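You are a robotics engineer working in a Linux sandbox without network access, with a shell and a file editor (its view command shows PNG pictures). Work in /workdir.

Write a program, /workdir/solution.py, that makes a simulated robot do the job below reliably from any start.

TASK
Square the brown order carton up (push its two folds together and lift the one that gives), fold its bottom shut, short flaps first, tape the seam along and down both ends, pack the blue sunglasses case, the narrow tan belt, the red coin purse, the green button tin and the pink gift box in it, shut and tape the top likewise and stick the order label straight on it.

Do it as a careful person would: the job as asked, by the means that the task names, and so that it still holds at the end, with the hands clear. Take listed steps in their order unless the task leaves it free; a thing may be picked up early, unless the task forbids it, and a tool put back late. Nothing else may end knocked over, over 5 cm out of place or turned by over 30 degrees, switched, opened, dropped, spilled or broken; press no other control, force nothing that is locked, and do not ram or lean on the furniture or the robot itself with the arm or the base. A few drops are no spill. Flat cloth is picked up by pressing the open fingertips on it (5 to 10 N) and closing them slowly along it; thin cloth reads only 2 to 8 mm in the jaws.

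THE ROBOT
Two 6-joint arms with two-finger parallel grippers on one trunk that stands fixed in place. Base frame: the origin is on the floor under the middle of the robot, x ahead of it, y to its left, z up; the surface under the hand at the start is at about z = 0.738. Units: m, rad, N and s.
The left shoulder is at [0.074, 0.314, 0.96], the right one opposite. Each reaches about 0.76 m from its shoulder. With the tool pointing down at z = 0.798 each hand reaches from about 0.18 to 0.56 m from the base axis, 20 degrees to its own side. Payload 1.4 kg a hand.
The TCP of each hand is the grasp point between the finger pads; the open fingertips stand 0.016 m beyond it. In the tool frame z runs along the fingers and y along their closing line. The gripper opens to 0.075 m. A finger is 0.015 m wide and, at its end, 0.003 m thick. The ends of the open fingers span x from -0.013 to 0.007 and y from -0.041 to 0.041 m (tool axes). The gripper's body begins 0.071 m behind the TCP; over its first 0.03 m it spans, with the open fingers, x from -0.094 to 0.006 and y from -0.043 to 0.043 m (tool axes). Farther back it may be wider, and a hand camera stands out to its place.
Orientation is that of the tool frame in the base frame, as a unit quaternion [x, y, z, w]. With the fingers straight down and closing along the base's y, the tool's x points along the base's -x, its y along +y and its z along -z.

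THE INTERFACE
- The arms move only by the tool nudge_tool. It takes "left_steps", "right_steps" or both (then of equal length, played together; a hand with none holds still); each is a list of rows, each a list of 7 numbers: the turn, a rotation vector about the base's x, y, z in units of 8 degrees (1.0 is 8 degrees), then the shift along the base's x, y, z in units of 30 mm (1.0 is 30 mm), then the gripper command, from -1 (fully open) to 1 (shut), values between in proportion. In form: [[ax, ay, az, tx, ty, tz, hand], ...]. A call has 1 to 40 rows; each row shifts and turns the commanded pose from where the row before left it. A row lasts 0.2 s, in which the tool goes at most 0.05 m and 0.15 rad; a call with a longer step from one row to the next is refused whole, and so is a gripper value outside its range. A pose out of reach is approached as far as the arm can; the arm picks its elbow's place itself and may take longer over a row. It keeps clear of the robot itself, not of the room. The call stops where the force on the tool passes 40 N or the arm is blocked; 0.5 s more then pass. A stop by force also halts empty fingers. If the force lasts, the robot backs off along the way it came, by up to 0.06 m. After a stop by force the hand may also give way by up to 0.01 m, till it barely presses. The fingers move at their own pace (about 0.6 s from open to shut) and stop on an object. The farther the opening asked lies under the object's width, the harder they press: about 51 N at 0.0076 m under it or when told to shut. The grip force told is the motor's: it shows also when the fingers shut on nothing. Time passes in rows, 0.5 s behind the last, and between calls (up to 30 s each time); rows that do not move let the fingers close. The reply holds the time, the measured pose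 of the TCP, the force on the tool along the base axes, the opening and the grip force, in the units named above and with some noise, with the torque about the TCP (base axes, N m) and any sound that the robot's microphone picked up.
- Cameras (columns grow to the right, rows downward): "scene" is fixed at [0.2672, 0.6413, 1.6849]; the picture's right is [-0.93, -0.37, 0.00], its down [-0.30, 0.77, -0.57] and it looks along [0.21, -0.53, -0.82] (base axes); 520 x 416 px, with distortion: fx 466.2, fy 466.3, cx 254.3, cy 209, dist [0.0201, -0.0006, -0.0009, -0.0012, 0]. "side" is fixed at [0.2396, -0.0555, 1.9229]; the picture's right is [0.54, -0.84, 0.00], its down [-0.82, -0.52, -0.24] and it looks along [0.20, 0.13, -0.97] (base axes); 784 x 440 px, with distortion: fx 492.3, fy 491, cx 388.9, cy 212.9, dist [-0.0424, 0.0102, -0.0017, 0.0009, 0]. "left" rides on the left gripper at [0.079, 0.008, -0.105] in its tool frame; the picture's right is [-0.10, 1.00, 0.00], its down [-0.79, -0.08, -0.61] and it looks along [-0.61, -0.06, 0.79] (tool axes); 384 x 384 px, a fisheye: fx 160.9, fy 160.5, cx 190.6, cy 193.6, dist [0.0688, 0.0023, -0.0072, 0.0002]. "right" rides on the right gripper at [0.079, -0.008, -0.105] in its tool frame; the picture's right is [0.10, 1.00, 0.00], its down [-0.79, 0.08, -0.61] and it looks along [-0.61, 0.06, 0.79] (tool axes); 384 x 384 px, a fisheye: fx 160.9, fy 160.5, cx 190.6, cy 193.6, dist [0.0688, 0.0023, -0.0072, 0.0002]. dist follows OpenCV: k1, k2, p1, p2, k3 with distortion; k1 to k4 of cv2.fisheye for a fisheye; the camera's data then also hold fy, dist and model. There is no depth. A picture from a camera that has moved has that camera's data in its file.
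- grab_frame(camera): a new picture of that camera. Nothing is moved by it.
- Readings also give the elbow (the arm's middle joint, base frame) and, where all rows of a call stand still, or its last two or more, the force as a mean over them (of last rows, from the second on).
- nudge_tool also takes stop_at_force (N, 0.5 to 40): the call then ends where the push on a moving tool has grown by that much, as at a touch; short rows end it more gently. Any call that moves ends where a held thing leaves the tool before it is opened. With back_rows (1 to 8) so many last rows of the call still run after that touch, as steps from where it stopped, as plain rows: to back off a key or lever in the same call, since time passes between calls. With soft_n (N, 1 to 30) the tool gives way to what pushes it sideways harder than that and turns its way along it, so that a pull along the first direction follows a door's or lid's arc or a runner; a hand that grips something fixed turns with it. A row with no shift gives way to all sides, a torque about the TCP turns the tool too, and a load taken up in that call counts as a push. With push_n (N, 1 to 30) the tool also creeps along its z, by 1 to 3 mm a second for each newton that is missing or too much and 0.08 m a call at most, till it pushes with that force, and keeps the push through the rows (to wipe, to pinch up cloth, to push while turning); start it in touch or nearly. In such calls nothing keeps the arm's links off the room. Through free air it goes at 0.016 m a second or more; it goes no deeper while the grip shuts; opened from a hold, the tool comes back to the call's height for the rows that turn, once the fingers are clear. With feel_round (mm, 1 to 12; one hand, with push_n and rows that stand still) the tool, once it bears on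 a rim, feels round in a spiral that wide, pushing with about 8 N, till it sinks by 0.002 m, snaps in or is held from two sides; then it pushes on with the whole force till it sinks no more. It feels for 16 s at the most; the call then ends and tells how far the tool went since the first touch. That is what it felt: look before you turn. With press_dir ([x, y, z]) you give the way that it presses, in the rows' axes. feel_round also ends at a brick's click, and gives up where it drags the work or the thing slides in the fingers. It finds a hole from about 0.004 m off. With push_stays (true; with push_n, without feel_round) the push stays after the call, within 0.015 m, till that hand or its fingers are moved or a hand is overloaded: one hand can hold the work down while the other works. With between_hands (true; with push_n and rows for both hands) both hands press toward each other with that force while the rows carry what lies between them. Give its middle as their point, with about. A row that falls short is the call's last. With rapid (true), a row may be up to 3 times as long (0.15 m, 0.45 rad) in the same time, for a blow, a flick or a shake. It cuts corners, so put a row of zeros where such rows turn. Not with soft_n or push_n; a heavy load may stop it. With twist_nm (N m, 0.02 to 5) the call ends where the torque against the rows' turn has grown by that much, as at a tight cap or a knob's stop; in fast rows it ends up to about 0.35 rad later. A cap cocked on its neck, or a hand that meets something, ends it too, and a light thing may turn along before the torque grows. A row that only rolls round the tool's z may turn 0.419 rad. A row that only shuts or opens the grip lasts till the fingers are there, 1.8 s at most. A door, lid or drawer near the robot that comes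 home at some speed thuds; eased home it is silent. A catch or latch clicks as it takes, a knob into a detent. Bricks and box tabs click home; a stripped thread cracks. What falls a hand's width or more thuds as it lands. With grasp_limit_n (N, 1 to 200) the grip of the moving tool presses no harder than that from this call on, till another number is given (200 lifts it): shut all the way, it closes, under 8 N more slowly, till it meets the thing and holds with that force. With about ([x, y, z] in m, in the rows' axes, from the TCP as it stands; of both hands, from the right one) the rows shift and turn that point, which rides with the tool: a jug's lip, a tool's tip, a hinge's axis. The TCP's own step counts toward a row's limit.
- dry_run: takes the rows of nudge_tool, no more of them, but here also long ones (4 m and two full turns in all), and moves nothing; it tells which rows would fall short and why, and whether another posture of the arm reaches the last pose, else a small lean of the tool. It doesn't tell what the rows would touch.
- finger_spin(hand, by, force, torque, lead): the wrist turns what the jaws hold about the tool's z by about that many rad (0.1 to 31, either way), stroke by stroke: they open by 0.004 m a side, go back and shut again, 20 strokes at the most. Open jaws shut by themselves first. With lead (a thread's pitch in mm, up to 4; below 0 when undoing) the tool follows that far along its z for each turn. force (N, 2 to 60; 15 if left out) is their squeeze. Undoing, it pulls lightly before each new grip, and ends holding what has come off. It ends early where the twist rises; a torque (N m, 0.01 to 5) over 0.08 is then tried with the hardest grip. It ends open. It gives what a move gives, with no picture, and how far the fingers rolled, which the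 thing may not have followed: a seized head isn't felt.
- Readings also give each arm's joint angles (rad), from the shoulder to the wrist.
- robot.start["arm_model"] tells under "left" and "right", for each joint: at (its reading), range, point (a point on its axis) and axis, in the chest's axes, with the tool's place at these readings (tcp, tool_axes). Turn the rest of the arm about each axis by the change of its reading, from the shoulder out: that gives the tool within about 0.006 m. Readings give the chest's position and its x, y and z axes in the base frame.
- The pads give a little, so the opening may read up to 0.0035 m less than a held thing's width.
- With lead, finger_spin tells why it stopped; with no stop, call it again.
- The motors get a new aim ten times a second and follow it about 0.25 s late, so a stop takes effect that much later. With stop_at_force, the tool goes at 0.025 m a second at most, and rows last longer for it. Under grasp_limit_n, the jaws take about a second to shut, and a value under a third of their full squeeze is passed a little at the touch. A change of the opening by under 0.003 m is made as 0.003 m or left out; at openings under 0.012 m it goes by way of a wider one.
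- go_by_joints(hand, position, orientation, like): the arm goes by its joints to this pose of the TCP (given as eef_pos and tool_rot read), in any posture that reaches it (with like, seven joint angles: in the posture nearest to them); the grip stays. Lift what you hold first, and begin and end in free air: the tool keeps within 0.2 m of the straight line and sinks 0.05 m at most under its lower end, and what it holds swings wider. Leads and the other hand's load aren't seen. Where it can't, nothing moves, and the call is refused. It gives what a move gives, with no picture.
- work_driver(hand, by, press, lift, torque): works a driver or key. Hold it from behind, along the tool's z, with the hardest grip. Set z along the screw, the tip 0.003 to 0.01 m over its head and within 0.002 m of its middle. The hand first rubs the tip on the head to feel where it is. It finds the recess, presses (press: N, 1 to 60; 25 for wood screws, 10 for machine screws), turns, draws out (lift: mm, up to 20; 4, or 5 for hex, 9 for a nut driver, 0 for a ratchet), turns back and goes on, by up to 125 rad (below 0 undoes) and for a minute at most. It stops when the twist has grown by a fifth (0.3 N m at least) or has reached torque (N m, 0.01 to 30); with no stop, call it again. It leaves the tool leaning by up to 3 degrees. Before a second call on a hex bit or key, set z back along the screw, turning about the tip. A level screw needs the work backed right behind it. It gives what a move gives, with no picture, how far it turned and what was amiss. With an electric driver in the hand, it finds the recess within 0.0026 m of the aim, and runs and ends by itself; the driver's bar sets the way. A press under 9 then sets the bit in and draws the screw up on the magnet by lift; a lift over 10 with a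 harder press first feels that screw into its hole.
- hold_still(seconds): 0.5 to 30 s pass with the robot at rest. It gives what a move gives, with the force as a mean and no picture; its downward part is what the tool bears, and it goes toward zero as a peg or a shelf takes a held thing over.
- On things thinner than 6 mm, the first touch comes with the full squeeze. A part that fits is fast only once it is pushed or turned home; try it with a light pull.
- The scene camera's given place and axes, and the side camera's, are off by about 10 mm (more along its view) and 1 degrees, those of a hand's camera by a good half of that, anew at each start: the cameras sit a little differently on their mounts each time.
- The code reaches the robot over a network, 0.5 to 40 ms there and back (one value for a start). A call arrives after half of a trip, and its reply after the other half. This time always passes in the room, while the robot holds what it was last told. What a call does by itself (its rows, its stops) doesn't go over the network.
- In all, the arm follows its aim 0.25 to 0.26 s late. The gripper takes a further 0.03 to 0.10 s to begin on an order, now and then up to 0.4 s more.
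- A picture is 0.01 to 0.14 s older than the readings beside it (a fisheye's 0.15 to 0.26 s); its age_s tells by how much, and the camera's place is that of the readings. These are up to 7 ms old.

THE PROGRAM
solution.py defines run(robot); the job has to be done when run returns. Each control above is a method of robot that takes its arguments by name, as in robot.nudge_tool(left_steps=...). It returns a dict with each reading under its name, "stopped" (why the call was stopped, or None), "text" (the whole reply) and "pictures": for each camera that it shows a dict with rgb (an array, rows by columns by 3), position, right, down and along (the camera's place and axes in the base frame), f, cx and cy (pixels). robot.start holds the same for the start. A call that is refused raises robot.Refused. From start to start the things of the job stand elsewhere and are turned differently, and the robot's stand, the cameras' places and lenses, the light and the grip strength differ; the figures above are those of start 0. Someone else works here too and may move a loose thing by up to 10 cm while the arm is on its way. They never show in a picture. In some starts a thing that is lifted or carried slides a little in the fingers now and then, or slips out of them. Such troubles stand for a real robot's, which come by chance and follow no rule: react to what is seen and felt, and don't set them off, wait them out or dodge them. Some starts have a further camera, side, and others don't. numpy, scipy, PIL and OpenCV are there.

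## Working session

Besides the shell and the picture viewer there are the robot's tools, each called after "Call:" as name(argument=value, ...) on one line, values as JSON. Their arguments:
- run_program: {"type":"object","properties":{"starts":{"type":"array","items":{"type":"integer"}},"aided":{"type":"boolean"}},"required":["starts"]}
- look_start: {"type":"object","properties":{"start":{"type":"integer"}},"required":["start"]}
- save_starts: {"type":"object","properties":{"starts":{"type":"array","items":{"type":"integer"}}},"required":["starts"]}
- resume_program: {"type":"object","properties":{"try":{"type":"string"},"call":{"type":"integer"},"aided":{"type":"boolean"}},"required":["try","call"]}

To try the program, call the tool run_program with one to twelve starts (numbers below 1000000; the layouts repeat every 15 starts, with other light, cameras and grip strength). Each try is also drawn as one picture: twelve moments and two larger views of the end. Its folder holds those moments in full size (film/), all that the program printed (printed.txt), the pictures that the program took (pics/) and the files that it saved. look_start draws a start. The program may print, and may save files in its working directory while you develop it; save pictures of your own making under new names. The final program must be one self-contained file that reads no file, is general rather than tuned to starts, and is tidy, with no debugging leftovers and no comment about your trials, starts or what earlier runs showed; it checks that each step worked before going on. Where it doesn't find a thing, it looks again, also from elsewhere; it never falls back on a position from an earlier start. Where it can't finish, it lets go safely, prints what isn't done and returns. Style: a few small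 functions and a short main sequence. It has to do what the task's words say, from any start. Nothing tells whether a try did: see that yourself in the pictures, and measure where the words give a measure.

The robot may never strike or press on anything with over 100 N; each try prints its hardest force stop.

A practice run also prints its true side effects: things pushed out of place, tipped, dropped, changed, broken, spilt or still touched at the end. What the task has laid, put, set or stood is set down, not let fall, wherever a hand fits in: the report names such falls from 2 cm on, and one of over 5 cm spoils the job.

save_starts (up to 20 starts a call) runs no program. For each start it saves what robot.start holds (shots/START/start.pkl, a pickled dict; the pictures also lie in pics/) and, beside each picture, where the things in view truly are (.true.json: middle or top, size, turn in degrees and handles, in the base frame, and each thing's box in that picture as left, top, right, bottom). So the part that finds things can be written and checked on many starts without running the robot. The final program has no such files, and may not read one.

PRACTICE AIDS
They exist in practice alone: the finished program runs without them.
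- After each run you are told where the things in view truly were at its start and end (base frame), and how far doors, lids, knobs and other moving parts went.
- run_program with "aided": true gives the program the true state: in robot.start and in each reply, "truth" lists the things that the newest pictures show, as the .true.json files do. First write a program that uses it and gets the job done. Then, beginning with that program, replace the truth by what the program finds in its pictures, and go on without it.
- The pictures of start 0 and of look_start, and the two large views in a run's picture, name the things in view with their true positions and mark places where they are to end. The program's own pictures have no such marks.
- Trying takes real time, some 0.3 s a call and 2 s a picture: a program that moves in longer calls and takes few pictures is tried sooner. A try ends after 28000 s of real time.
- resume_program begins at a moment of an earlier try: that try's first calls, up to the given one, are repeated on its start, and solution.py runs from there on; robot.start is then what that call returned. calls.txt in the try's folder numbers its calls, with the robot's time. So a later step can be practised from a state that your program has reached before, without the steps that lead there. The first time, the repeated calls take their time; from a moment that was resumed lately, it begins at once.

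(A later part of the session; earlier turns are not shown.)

View /workdir/tmp/a.png

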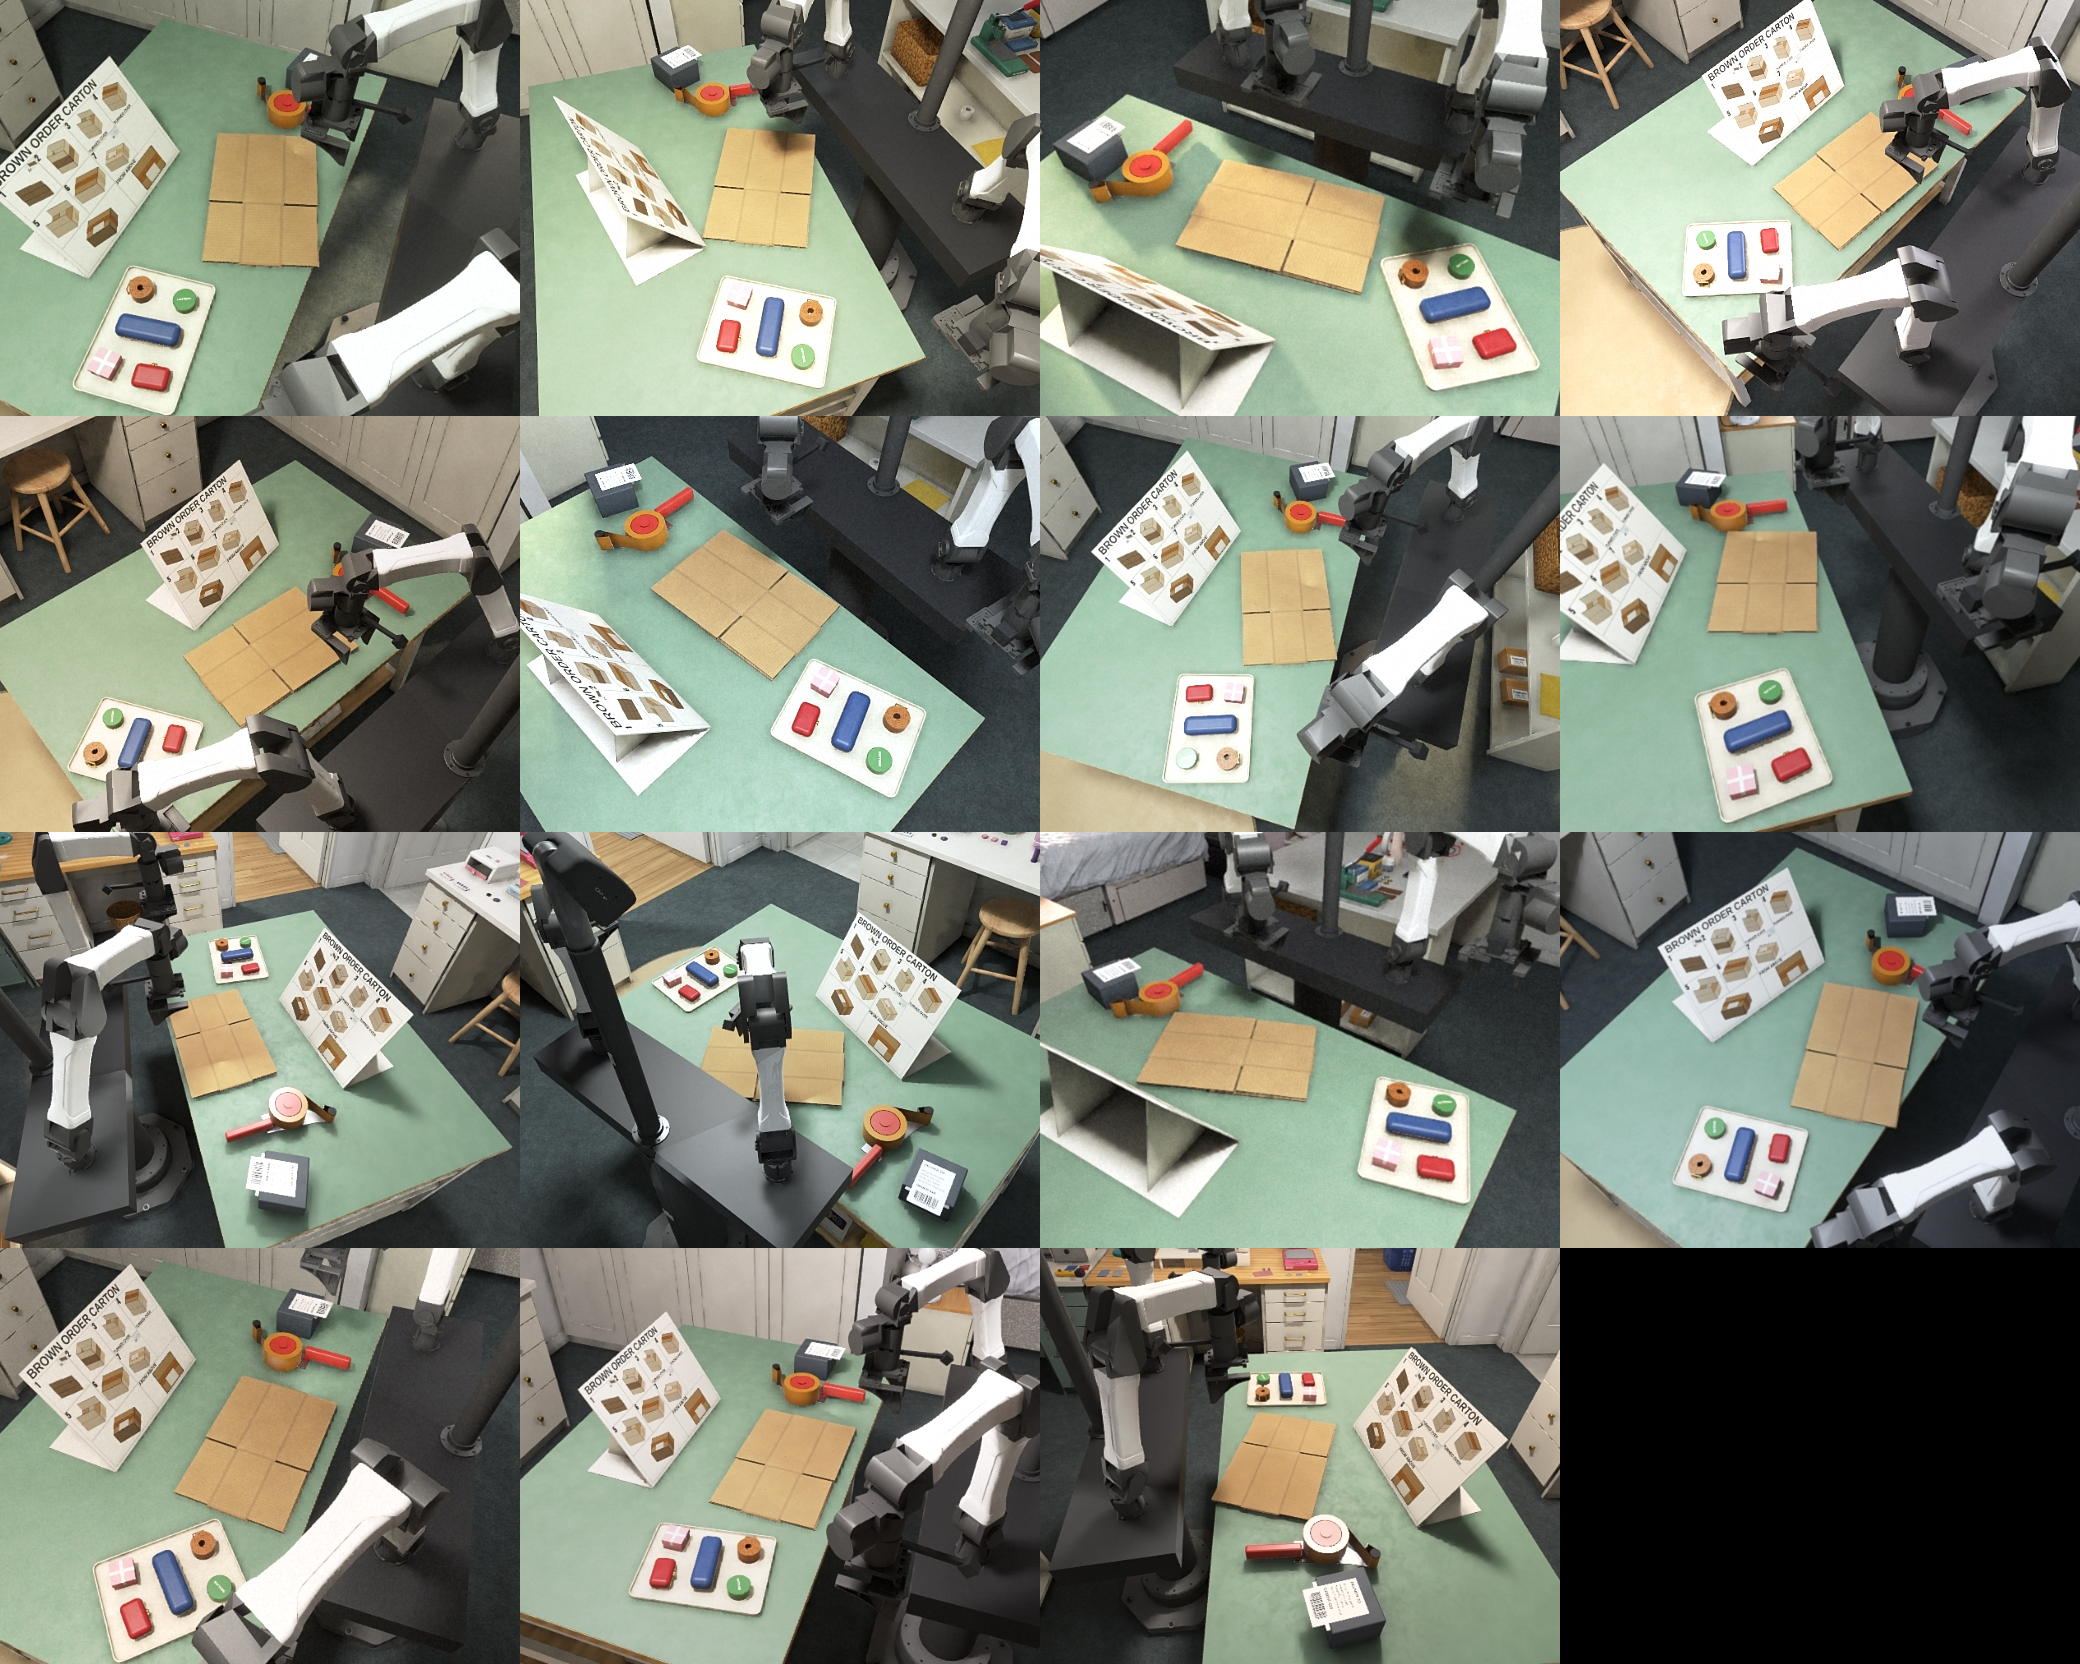

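View /workdir/tmp/b.png

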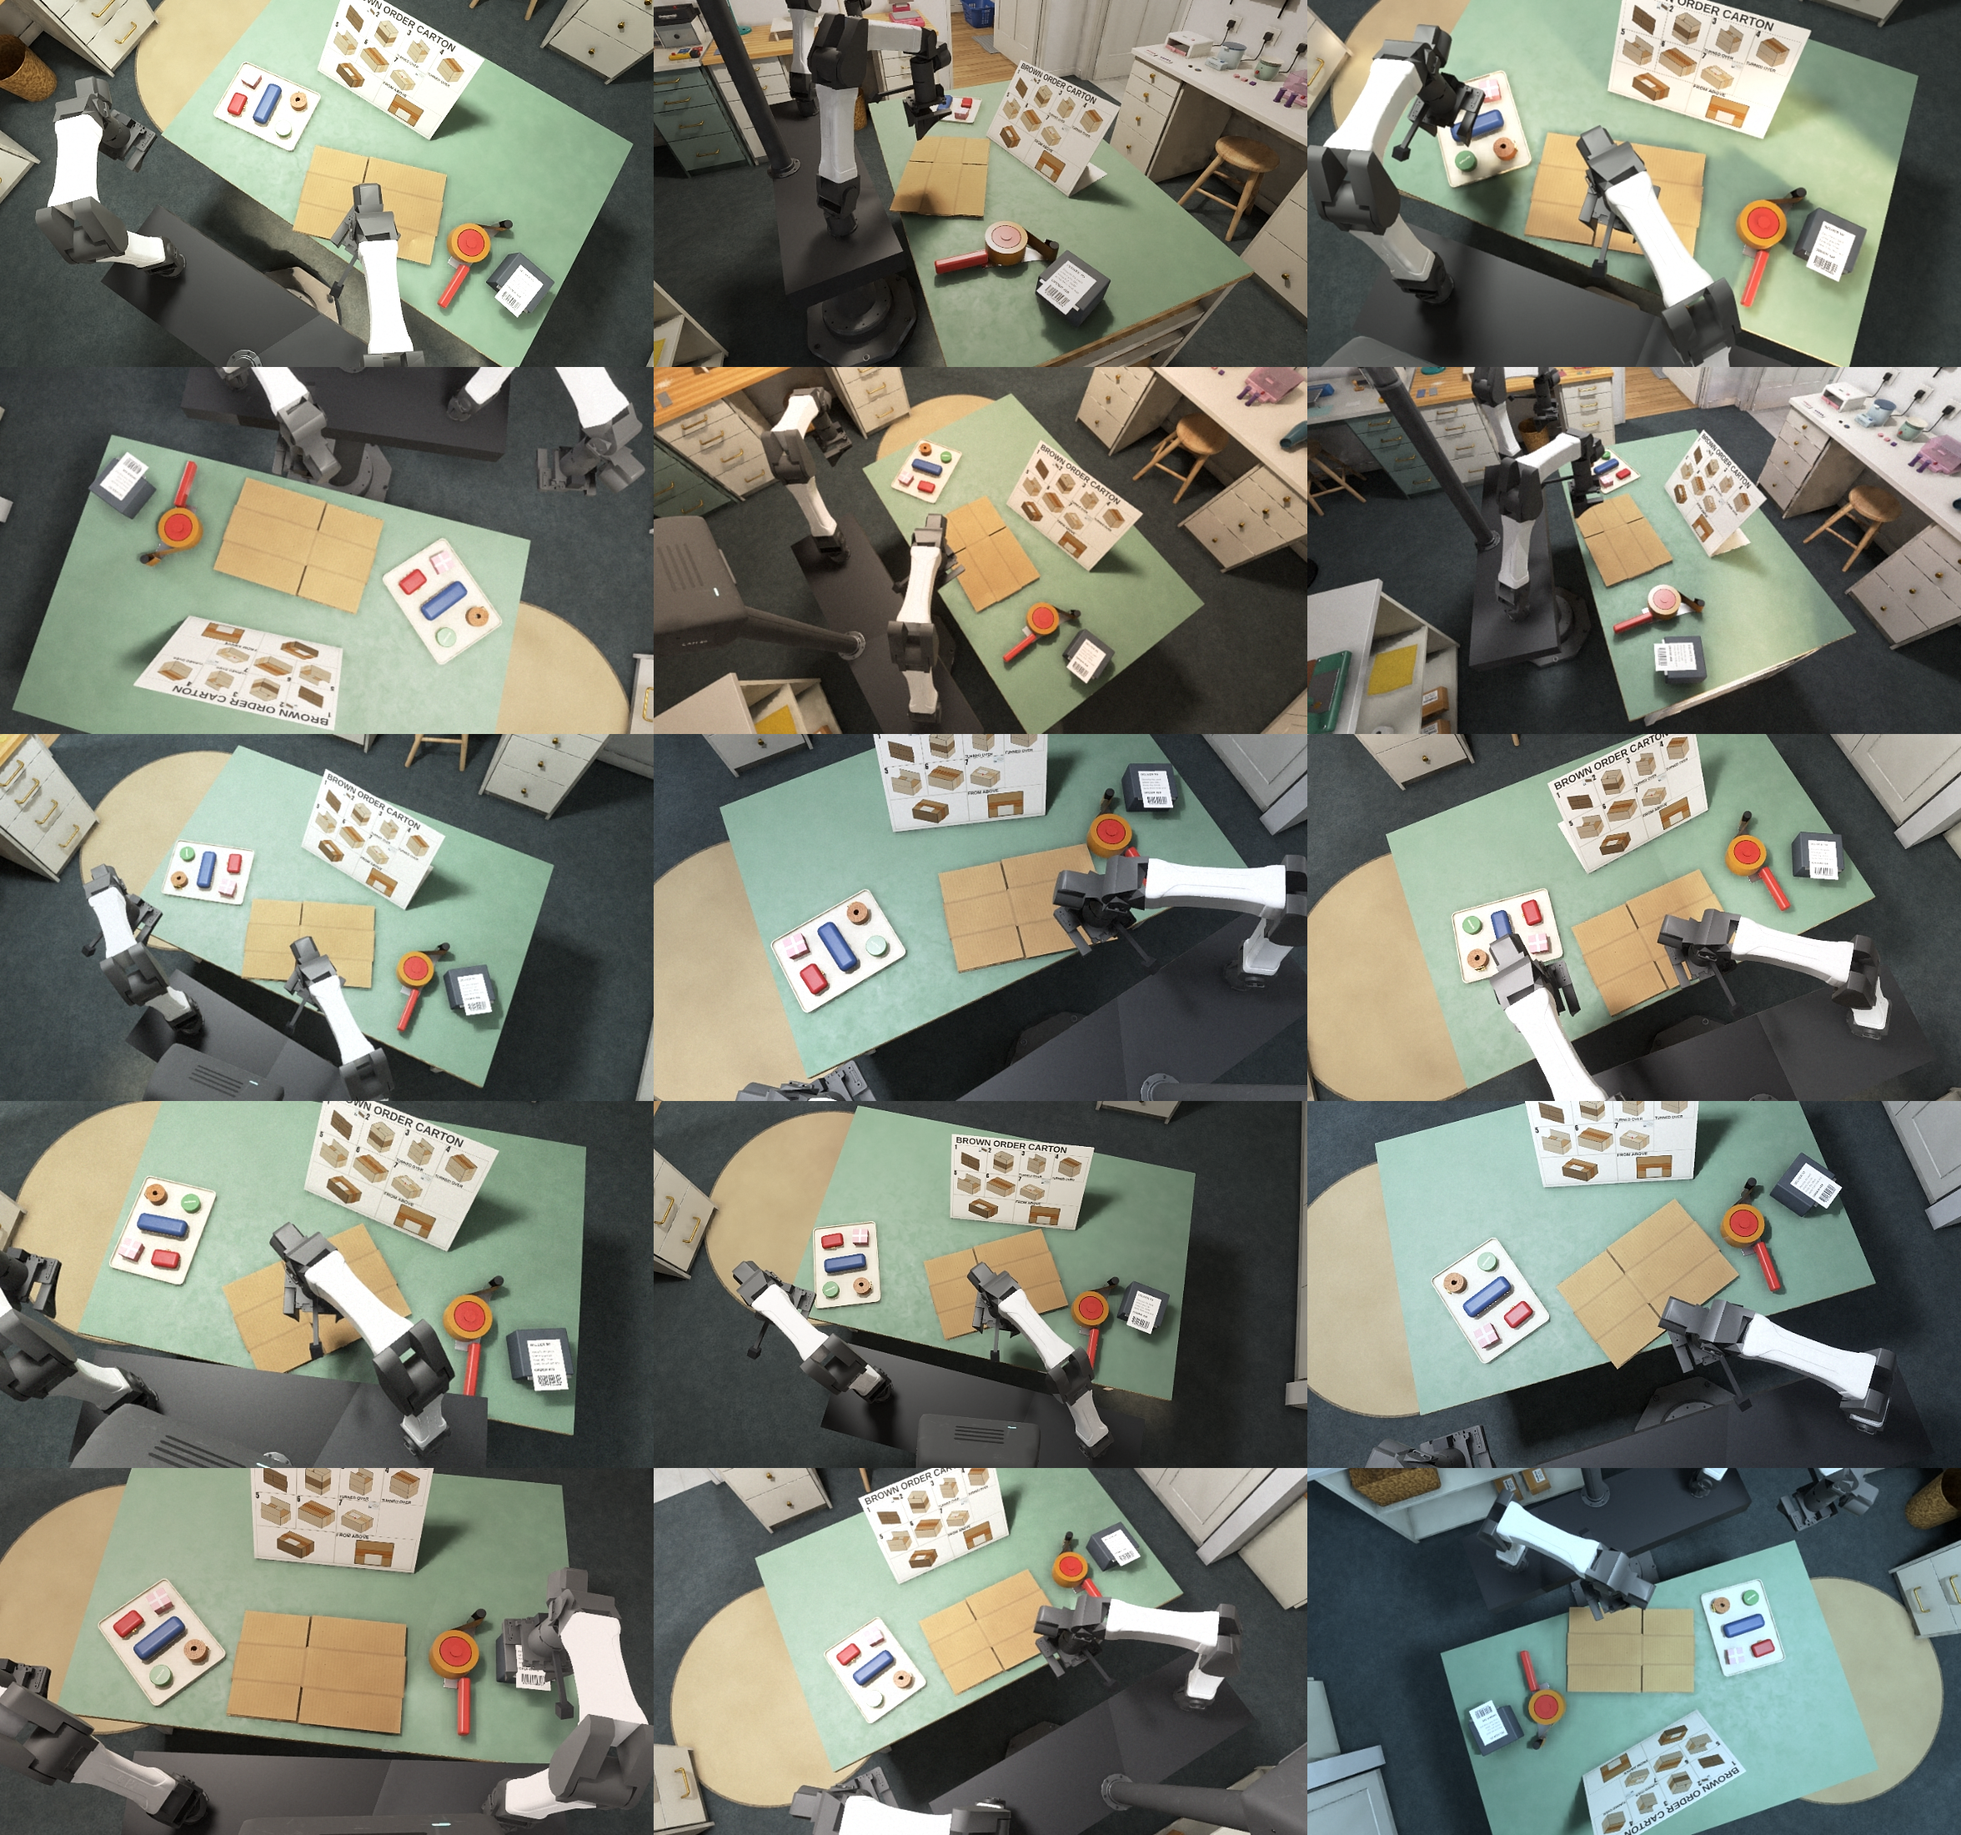

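View /workdir/tmp/c.png

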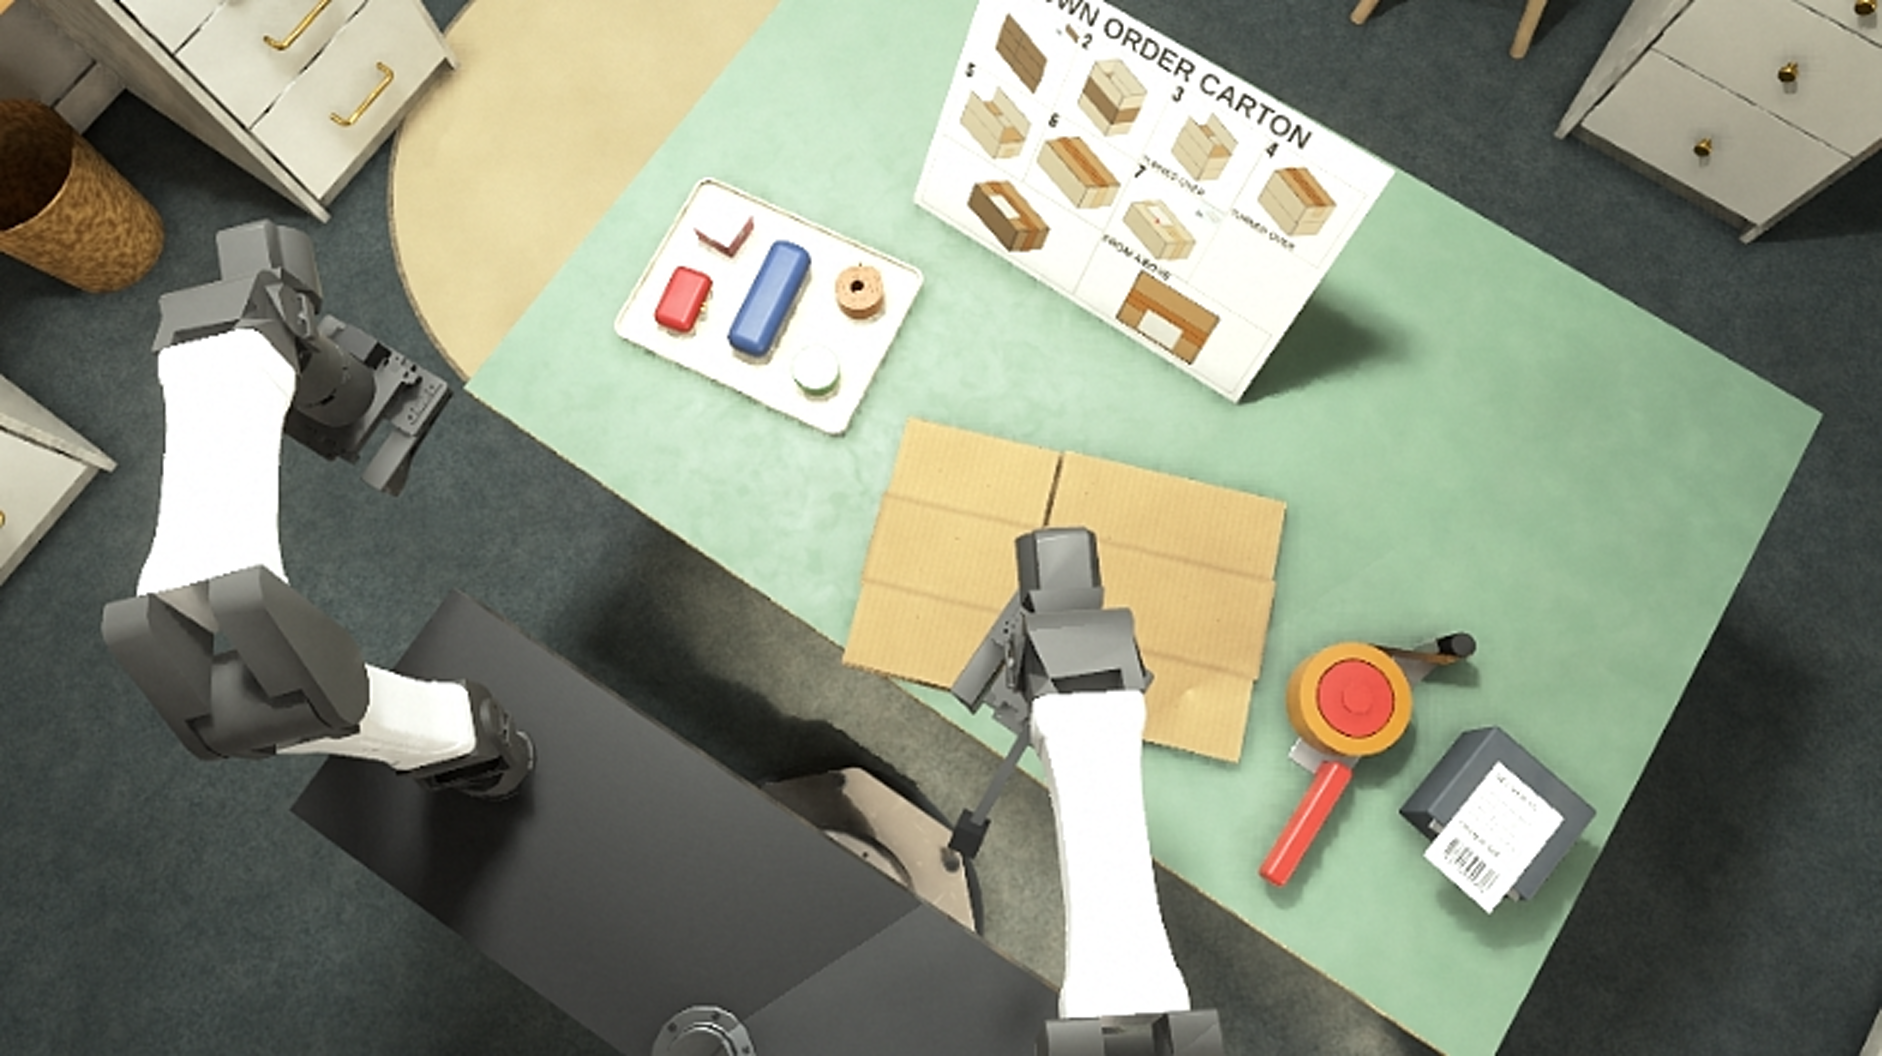

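```bash
cd /workdir; python3 -c "import mujoco;print(mujoco.__version__)"; python3 -c "
import json,glob
for s in range(15):
    T={}
    for f in glob.glob(f'shots/{s}/pics/*.true.json'):
        for t in json.load(open(f))['things']: T[t['name']]=t
    c=T['brown order carton'];i=T.get('brown order carton inside');l=T.get('order label',{})
    print(s,c['centre'],c['size'],c['yaw'],i['size'],'lab',l.get('centre'),l.get('size'),l.get('yaw'),T['brown order carton left wall']['now'])
    print('    ',[(n.split()[-1],T[n]['centre'][:2],T[n]['size'] if s<3 else '',T[n]['yaw']) for n in T if 'carton' not in n and 'label' not in n])
"
```

```text
3.10.0
0 [0.472, 0.035, 0.739] [0.24, 0.101, 0.004] -72.0 [0.228, 0.158] lab [0.49, -0.502, 0.813] [0.076, 0.114, 0.0] -101.0 2.0
     [('case', [0.592, 0.384], [0.135, 0.048, 0.034], -170.0), ('belt', [0.651, 0.309], [0.056, 0.056, 0.028], -173.0), ('purse', [0.543, 0.465], [0.072, 0.046, 0.024], -168.0), ('tin', [0.552, 0.297], [0.051, 0.051, 0.023], -153.0), ('box', [0.637, 0.476], [0.048, 0.048, 0.03], -179.0)]Traceback (most recent call last):
  File "<string>", line 8, in <module>
    print(s,c['centre'],c['size'],c['yaw'],i['size'],'lab',l.get('centre'),l.get('size'),l.get('yaw'),T['brown order carton left wall']['now'])
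                                                                                                      ~^^^^^^^^^^^^^^^^^^^^^^^^^^^^^^^^
KeyError: 'brown order carton left wall'
```

```bash
cd /workdir; python3 -c "
import json,glob
for s in range(15):
    T={}
    for f in glob.glob(f'shots/{s}/pics/*.true.json'):
        for t in json.load(open(f))['things']: T[t['name']]=t
    c=T['brown order carton'];i=T.get('brown order carton inside');l=T.get('order label',{})
    print(s,c['centre'],c['size'],c['yaw'],c['tilt'],i['size'],'lab',l.get('centre'),l.get('size'),l.get('yaw'),[(n[19:],T[n]['now']) for n in T if 'wall' in n])
    print('    ',[(n.split()[-1],T[n]['centre'][:2],T[n]['size'] if s<3 else '',T[n]['yaw']) for n in T if 'carton' not in n and 'label' not in n])
    if s in(0,1):
        for n in T:
            if 'carton ' in n: print('      ',{k:v for k,v in T[n].items() if k not in ('box','moves')})
"
```

```text
0 [0.472, 0.035, 0.739] [0.24, 0.101, 0.004] -72.0 0 [0.228, 0.158] lab [0.49, -0.502, 0.813] [0.076, 0.114, 0.0] -101.0 [('left wall', 2.0), ('back wall', 178.0)]
     [('case', [0.592, 0.384], [0.135, 0.048, 0.034], -170.0), ('belt', [0.651, 0.309], [0.056, 0.056, 0.028], -173.0), ('purse', [0.543, 0.465], [0.072, 0.046, 0.024], -168.0), ('tin', [0.552, 0.297], [0.051, 0.051, 0.023], -153.0), ('box', [0.637, 0.476], [0.048, 0.048, 0.03], -179.0)]
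       {'name': 'brown order carton inside', 'top': [0.43, 0.021, 0.826], 'size': [0.228, 0.158], 'yaw': -72.0}
       {'name': 'brown order carton front bottom flap', 'centre': [0.383, 0.005, 0.739], 'handles': [[0.338, 0.031, 0.739]], 'axis': [-0.32, 0.95, 0.0], 'pivot': [0.424, 0.019, 0.739], 'now': 0.0, 'shut_open': [90.0, 0.0]}
       {'name': 'brown order carton left bottom flap', 'centre': [0.376, 0.04, 0.746], 'handles': [[0.351, 0.003, 0.747]], 'axis': [0.32, -0.95, 0.03], 'pivot': [0.417, 0.053, 0.746], 'now': 0.0, 'shut_open': [90.0, 0.0]}
       {'name': 'brown order carton back bottom flap', 'centre': [0.437, -0.156, 0.749], 'handles': [[0.416, -0.204, 0.749]], 'axis': [0.32, -0.95, 0.0], 'pivot': [0.478, -0.142, 0.749], 'now': 0.0, 'shut_open': [90.0, 0.0]}
       {'name': 'brown order carton left wall', 'centre': [0.461, 0.068, 0.746], 'axis': [-0.95, -0.32, 0.0], 'pivot': [0.488, -0.012, 0.747], 'now': 2.0, 'shut_open': [90.0, 0.0]}
       {'name': 'brown order carton back wall', 'centre': [0.526, -0.126, 0.749], 'axis': [-0.95, -0.32, 0.0], 'pivot': [0.564, -0.24, 0.747], 'now': 178.0, 'shut_open': [90.0, 0.0]}
       {'name': 'brown order carton front top flap', 'centre': [0.561, 0.065, 0.739], 'handles': [[0.594, 0.076, 0.739]], 'axis': [0.32, -0.95, 0.0], 'pivot': [0.52, 0.051, 0.739], 'now': 0.0, 'shut_open': [90.0, 0.0]}
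       {'name': 'brown order carton left top flap', 'centre': [0.546, 0.097, 0.746], 'handles': [[0.579, 0.108, 0.746]], 'axis': [-0.32, 0.95, -0.03], 'pivot': [0.505, 0.083, 0.746], 'now': 0.0, 'shut_open': [90.0, 0.0]}
       {'name': 'brown order carton back top flap', 'centre': [0.615, -0.097, 0.749], 'handles': [[0.648, -0.086, 0.749]], 'axis': [-0.32, 0.95, 0.0], 'pivot': [0.574, -0.11, 0.749], 'now': 0.0, 'shut_open': [90.0, 0.0]}
1 [0.457, -0.01, 0.735] [0.24, 0.101, 0.004] -122.0 0 [0.228, 0.158] lab [0.454, -0.646, 0.808] [0.076, 0.114, 0.0] -74.0 [('back wall', 178.0), ('right wall', 2.0)]
     [('case', [0.58, 0.314], [0.135, 0.048, 0.034], 55.0), ('belt', [0.485, 0.326], [0.056, 0.056, 0.028], 52.0), ('purse', [0.672, 0.293], [0.072, 0.046, 0.024], 57.0), ('tin', [0.547, 0.404], [0.051, 0.051, 0.023], 72.0), ('box', [0.614, 0.218], [0.048, 0.048, 0.03], 46.0)]
       {'name': 'brown order carton inside', 'top': [0.42, 0.014, 0.821], 'size': [0.228, 0.158], 'yaw': -122.0}
       {'name': 'brown order carton back bottom flap', 'centre': [0.288, -0.104, 0.745], 'handles': [[0.238, -0.119, 0.745]], 'axis': [-0.53, -0.85, 0.0], 'pivot': [0.325, -0.127, 0.745], 'now': 0.0, 'shut_open': [90.0, 0.0]}
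       {'name': 'brown order carton back wall', 'centre': [0.368, -0.154, 0.745], 'axis': [-0.85, 0.53, 0.0], 'pivot': [0.304, -0.256, 0.743], 'now': 178.0, 'shut_open': [90.0, 0.0]}
       {'name': 'brown order carton right bottom flap', 'centre': [0.273, -0.136, 0.738], 'handles': [[0.258, -0.094, 0.737]], 'axis': [0.53, 0.85, -0.03], 'pivot': [0.309, -0.159, 0.738], 'now': -0.0, 'shut_open': [90.0, 0.0]}
       {'name': 'brown order carton right wall', 'centre': [0.349, -0.184, 0.738], 'axis': [-0.85, 0.53, 0.0], 'pivot': [0.394, -0.111, 0.736], 'now': 2.0, 'shut_open': [90.0, 0.0]}
       {'name': 'brown order carton back top flap', 'centre': [0.447, -0.203, 0.745], 'handles': [[0.477, -0.222, 0.745]], 'axis': [0.53, 0.85, 0.0], 'pivot': [0.411, -0.181, 0.745], 'now': 0.0, 'shut_open': [90.0, 0.0]}
       {'name': 'brown order carton right top flap', 'centre': [0.425, -0.231, 0.738], 'handles': [[0.455, -0.25, 0.738]], 'axis': [-0.53, -0.85, 0.03], 'pivot': [0.389, -0.208, 0.738], 'now': -0.0, 'shut_open': [90.0, 0.0]}
       {'name': 'brown order carton front bottom flap', 'centre': [0.378, 0.04, 0.735], 'handles': [[0.369, 0.092, 0.735]], 'axis': [0.53, 0.85, 0.0], 'pivot': [0.414, 0.017, 0.735], 'now': 0.0, 'shut_open': [90.0, 0.0]}
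       {'name': 'brown order carton left bottom flap', 'centre': [0.4, 0.068, 0.742], 'handles': [[0.356, 0.063, 0.743]], 'axis': [-0.53, -0.85, 0.03], 'pivot': [0.436, 0.045, 0.742], 'now': 0.0, 'shut_open': [90.0, 0.0]}
2 [0.393, 0.117, 0.742] [0.24, 0.101, 0.004] -79.0 0 [0.228, 0.158] lab [0.429, -0.47, 0.815] [0.076, 0.114, 0.0] -97.0 [('back wall', 178.0), ('left wall', 2.0)]
     [('case', [0.454, 0.428], [0.135, 0.048, 0.034], 132.0), ('belt', [0.422, 0.337], [0.056, 0.056, 0.028], 129.0), ('purse', [0.495, 0.513], [0.072, 0.046, 0.024], 134.0), ('tin', [0.359, 0.415], [0.051, 0.051, 0.023], 149.0), ('box', [0.555, 0.439], [0.048, 0.048, 0.03], 123.0), ('tray', [0.456, 0.43], [0.21, 0.28, 0.012], 129.0)]
3 [0.477, 0.017, 0.744] [0.24, 0.101, 0.004] -99.0 0 [0.228, 0.158] lab [0.363, -0.558, 0.818] [0.076, 0.114, 0.0] -117.0 [('back wall', 178.0), ('left wall', 2.0)]
     [('case', [0.559, 0.337], '', -46.0), ('belt', [0.588, 0.429], '', -49.0), ('purse', [0.521, 0.25], '', -44.0), ('tin', [0.654, 0.353], '', -29.0), ('box', [0.458, 0.322], '', -55.0)]
4 [0.511, 0.155, 0.741] [0.24, 0.101, 0.004] -95.0 0 [0.228, 0.158] lab [0.549, -0.458, 0.814] [0.076, 0.114, 0.0] -74.0 [('back wall', 178.0), ('left wall', 2.0)]
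     [('case', [0.521, 0.509], '', -55.0), ('belt', [0.565, 0.595], '', -58.0), ('purse', [0.47, 0.43], '', -53.0), ('tin', [0.617, 0.51], '', -38.0), ('box', [0.419, 0.51], '', -64.0), ('tray', [0.519, 0.508], '', -58.0)]
5 [0.414, 0.082, 0.752] [0.24, 0.101, 0.004] -78.0 0 [0.228, 0.158] lab [0.483, -0.529, 0.825] [0.076, 0.114, 0.0] -102.0 [('back wall', 178.0), ('left wall', 2.0)]
     [('case', [0.458, 0.41], '', 26.0), ('belt', [0.38, 0.467], '', 23.0), ('purse', [0.529, 0.347], '', 28.0), ('tin', [0.473, 0.505], '', 43.0), ('box', [0.441, 0.31], '', 17.0)]
6 [0.425, 0.238, 0.747] [0.24, 0.101, 0.004] -64.0 0 [0.228, 0.158] lab [0.55, -0.355, 0.82] [0.076, 0.114, 0.0] -52.0 [('back wall', 178.0), ('left wall', 2.0)]
     [('case', [0.5, 0.589], '', 24.0), ('belt', [0.423, 0.647], '', 21.0), ('purse', [0.568, 0.524], '', 26.0), ('tin', [0.516, 0.684], '', 41.0), ('box', [0.48, 0.489], '', 15.0), ('gun', [0.505, -0.184], '', 6.0)]
7 [0.501, 0.057, 0.737] [0.24, 0.101, 0.004] -109.0 0 [0.228, 0.158] lab [0.553, -0.482, 0.811] [0.076, 0.114, 0.0] -120.0 [('back wall', 178.0), ('left wall', 2.0)]
     [('case', [0.617, 0.435], '', -176.0), ('belt', [0.669, 0.354], '', -179.0), ('purse', [0.575, 0.52], '', -174.0), ('tin', [0.569, 0.352], '', -159.0), ('box', [0.67, 0.523], '', 175.0)]Traceback (most recent call last):
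  File "<string>", line 7, in <module>
    c=T['brown order carton'];i=T.get('brown order carton inside');l=T.get('order label',{})
      ~^^^^^^^^^^^^^^^^^^^^^^
KeyError: 'brown order carton'
```

```bash
cd /workdir; python3 -c "
import json,glob
for s in range(15):
    T={}
    for f in glob.glob(f'shots/{s}/pics/*.true.json'):
        for t in json.load(open(f))['things']: T[t['name']]=t
    c=T['brown order carton back wall'];i=T.get('brown order carton inside',{});l=T.get('order label',{})
    print(s,c['centre'],c['axis'],'lab',l.get('centre'),l.get('yaw'),T['blue sunglasses case']['centre'],[ {k:v for k,v in T[n].items() if k!='box'} for n in T if 'gun' in n or ('carton' not in n and n.split()[-1] not in ('label','case','belt','purse','tin','box','tray'))])
"
python3 - <<E
import pickle,cv2,numpy as np
out=[]
for s,c,box in [(2,'side',(350,0,620,180)),(9,'side',(350,0,620,180)),(12,'scene',(0,10,270,190)),(12,'side',(270,0,540,180)),(2,'side',(480,200,690,340)),(9,'side',(500,200,710,340)),(2,'scene',(0,100,180,220)),(14,'scene',(190,250,370,370))]:
    d=pickle.load(open(f'shots/{s}/start.pkl','rb'))
    im=d['pictures'][c]['rgb'][box[1]:box[3],box[0]:box[2]]
    out.append(cv2.resize(im,(810,540),interpolation=cv2.INTER_CUBIC))
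cv2.imwrite('tmp/a.png',np.vstack([np.hstack(out[i:i+2]) for i in (0,4,6)])[...,::-1])
E
```

```text
0 [0.526, -0.126, 0.749] [-0.95, -0.32, 0.0] lab [0.49, -0.502, 0.813] -101.0 [0.592, 0.384, 0.758] []
1 [0.368, -0.154, 0.745] [-0.85, 0.53, 0.0] lab [0.454, -0.646, 0.808] -74.0 [0.58, 0.314, 0.754] []
2 [0.425, -0.05, 0.752] [-0.98, -0.18, 0.0] lab [0.429, -0.47, 0.815] -97.0 [0.454, 0.428, 0.761] []
3 [0.451, -0.151, 0.754] [-0.99, 0.15, 0.0] lab [0.363, -0.558, 0.818] -117.0 [0.559, 0.337, 0.764] []
4 [0.497, -0.014, 0.751] [-1.0, 0.08, 0.0] lab [0.549, -0.458, 0.814] -74.0 [0.521, 0.509, 0.76] []
5 [0.448, -0.084, 0.761] [-0.98, -0.2, 0.0] lab [0.483, -0.529, 0.825] -102.0 [0.458, 0.41, 0.771] []
6 [0.499, 0.085, 0.757] [-0.9, -0.44, 0.0] lab [0.55, -0.355, 0.82] -52.0 [0.5, 0.589, 0.766] [{'name': 'red tape gun', 'centre': [0.505, -0.184, 0.774], 'size': [0.307, 0.125, 0.058], 'yaw': 6.0, 'tilt': 0, 'foot_top_z': [0.745, 0.803], 'handles': [[0.414, -0.21, 0.774]]}]
7 [0.445, -0.103, 0.747] [-0.94, 0.33, 0.0] lab [0.553, -0.482, 0.811] -120.0 [0.617, 0.435, 0.757] []
8 [0.446, -0.019, 0.75] [-1.0, -0.1, 0.0] lab [0.481, -0.439, 0.814] -114.0 [0.594, 0.458, 0.76] []
9 [0.413, -0.103, 0.743] [-0.85, -0.53, 0.0] lab [0.259, -0.583, 0.806] -81.0 [0.519, 0.398, 0.752] []
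10 [0.52, -0.004, 0.758] [-0.86, -0.51, 0.0] lab [0.477, -0.394, 0.822] -98.0 [0.417, 0.552, 0.768] [{'name': 'red tape gun', 'centre': [0.421, -0.249, 0.776], 'size': [0.307, 0.125, 0.058], 'yaw': 1.0, 'tilt': 0, 'foot_top_z': [0.747, 0.805], 'handles': [[0.327, -0.269, 0.776]]}]
11 [0.545, -0.027, 0.761] [-0.94, -0.34, 0.0] lab [0.613, -0.443, 0.824] -55.0 [0.595, 0.466, 0.77] []
12 [0.383, -0.022, 0.751] [-1.0, 0.08, 0.0] lab [0.39, -0.424, 0.814] -95.0 [0.452, 0.455, 0.76] [{'name': 'label feeder', 'centre': [0.416, -0.426, 0.777], 'size': [0.12, 0.118, 0.075], 'yaw': -95.0, 'tilt': 0, 'foot_top_z': [0.739, 0.814]}, {'name': 'red tape gun', 'centre': [0.389, -0.263, 0.768], 'size': [0.307, 0.125, 0.058], 'yaw': -5.0, 'tilt': 0, 'foot_top_z': [0.739, 0.797], 'handles': [[0.294, -0.273, 0.768]]}]
13 [0.522, -0.048, 0.761] [-1.0, 0.03, 0.0] lab [0.55, -0.449, 0.825] -92.0 [0.587, 0.422, 0.77] [{'name': 'red tape gun', 'centre': [0.541, -0.288, 0.778], 'size': [0.307, 0.125, 0.058], 'yaw': -2.0, 'tilt': 0, 'foot_top_z': [0.749, 0.807], 'handles': [[0.447, -0.303, 0.778]]}]
14 [0.396, -0.162, 0.753] [-0.92, 0.4, 0.0] lab [0.471, -0.57, 0.817] -86.0 [0.502, 0.279, 0.763] []
```

View /workdir/tmp/a.png

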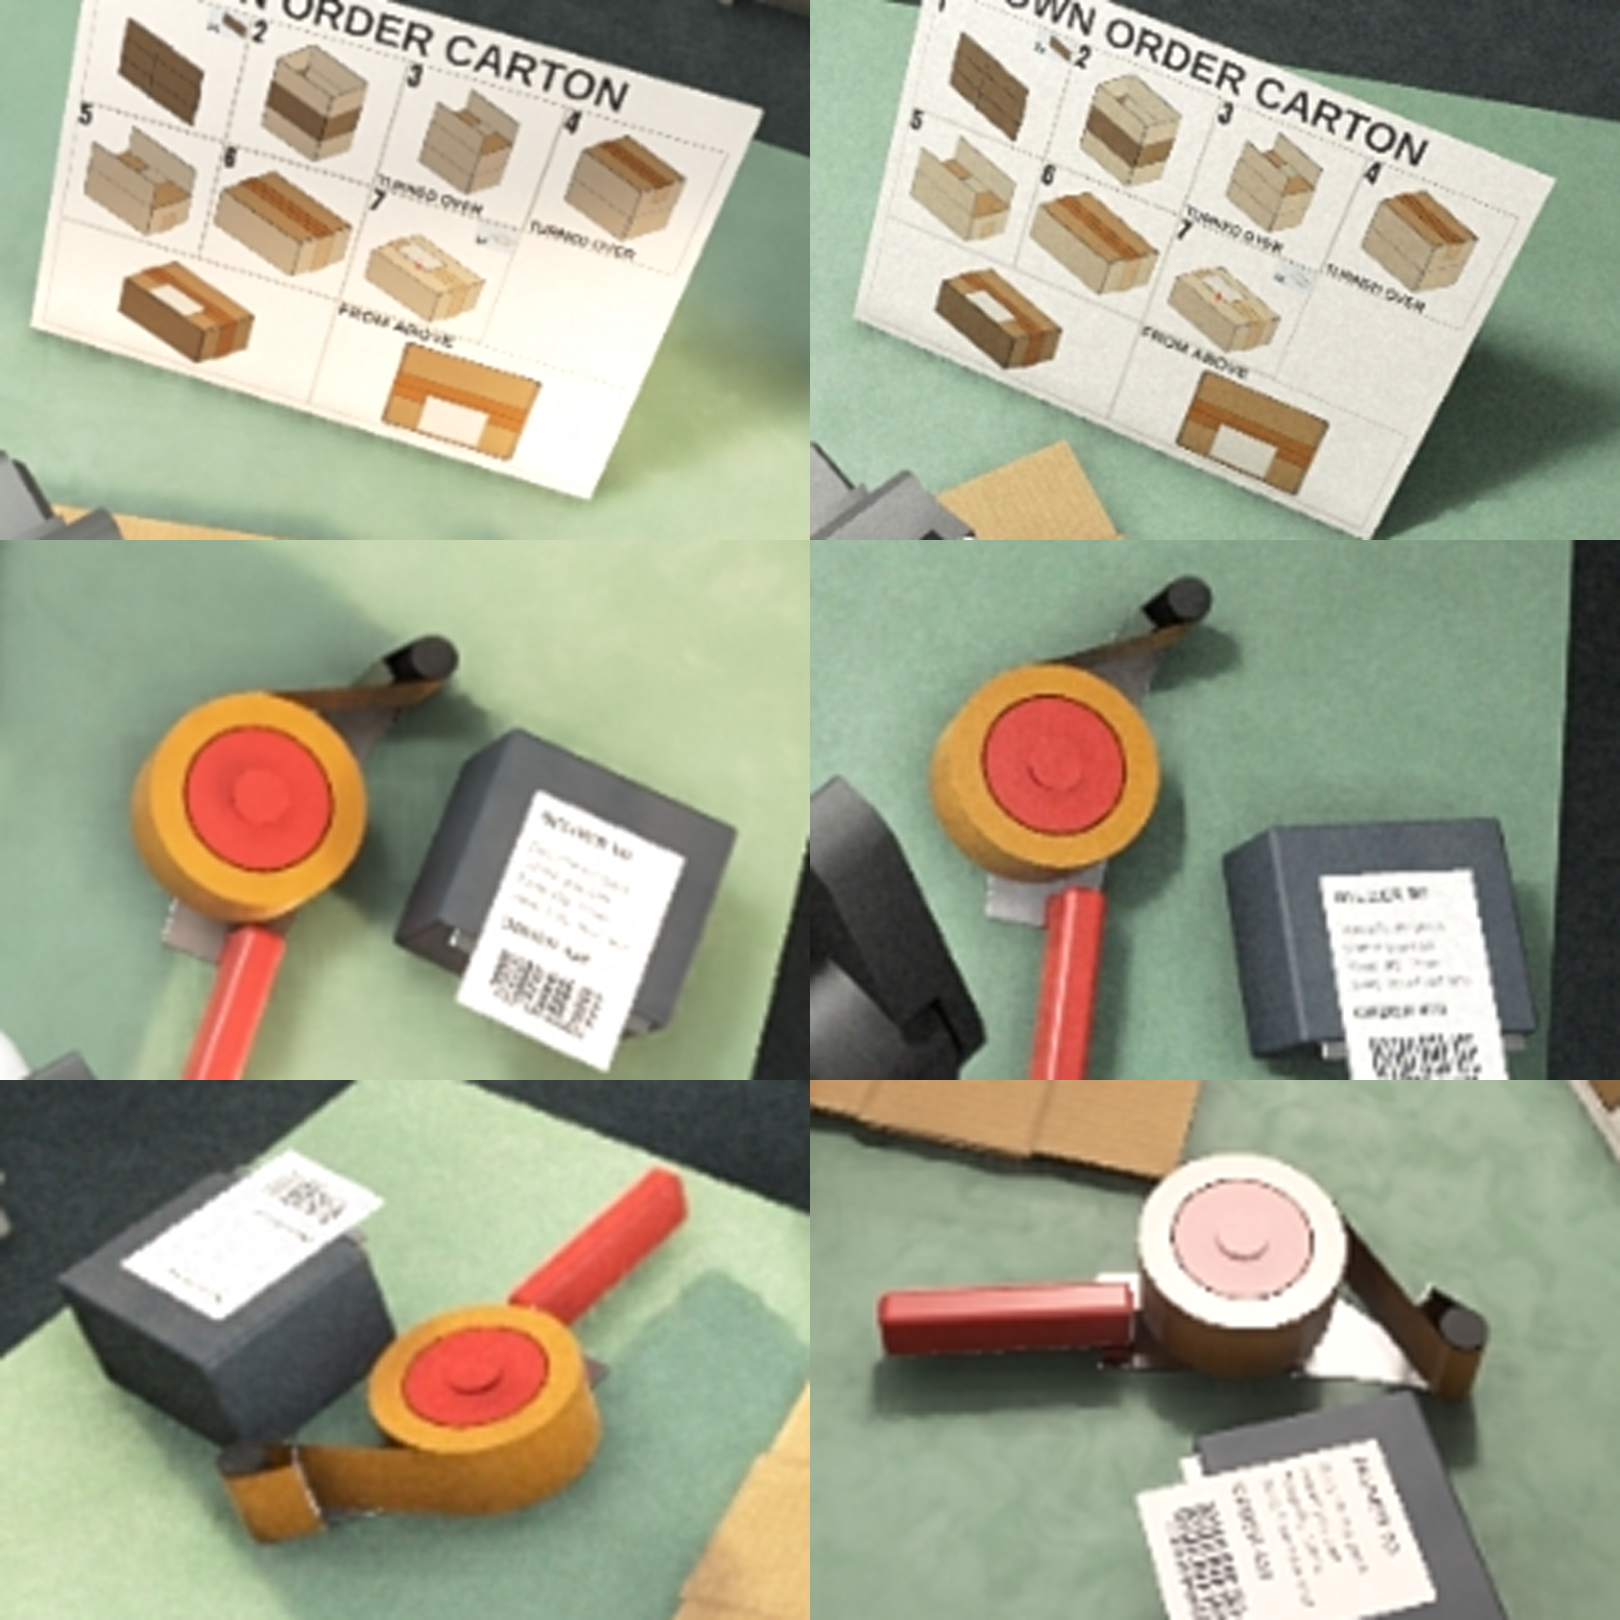

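```bash
cd /workdir; cat > solution.py <<'E'
import numpy as np, time, os, sys
from scipy.spatial.transform import Rotation as Rot
def run(robot):
    print(os.getcwd(), os.listdir('.'))
    t=time.time()
    def show(r):
        print('t',r['time'],r['right_eef_pos'],r['right_tool_rot'],r['right_wrist_force'],r['stopped'],list(r['pictures']),round(time.time()-t,1))
    r=robot.nudge_tool(right_steps=[[0,0,0,0,-1,0,-1]]*3); print(r['text']); print(list(r)); show(r)
    for i in range(3):
        r=robot.nudge_tool(right_steps=[[0,0,0,0,0,0,-1]]*1); show(r)
    for i in range(5):
        r=robot.nudge_tool(right_steps=[[0,0,0,0,0,0.1,-1]]*1); show(r)
    for i in range(5):
        r=robot.nudge_tool(right_steps=[[0,0,0,0,0,-0.1,-1]]*1); show(r)
    r=robot.dry_run(right_steps=[[0,0,0,20,0,0,-1]]); print(r)
    r=robot.hold_still(seconds=10); show(r)
    r=robot.grab_frame(camera='right'); print(r['text'],list(r)); print(time.time()-t)
    print([x['name'] for x in r['truth']])
    r=robot.go_by_joints(hand='right',position=[0.45,-0.26,0.88],orientation=[0,1,0,0]); print(r['text']); show(r)
    r=robot.grab_frame(camera='right'); print(r['truth'])
    r=robot.go_by_joints(hand='right',position=[0.52,-0.29,0.84],orientation=[0,1,0,0]); show(r)
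    r=robot.grab_frame(camera='right')
    r=robot.grab_frame(camera='side')
    print(time.time()-t)
E
```

```text
(no output)
```

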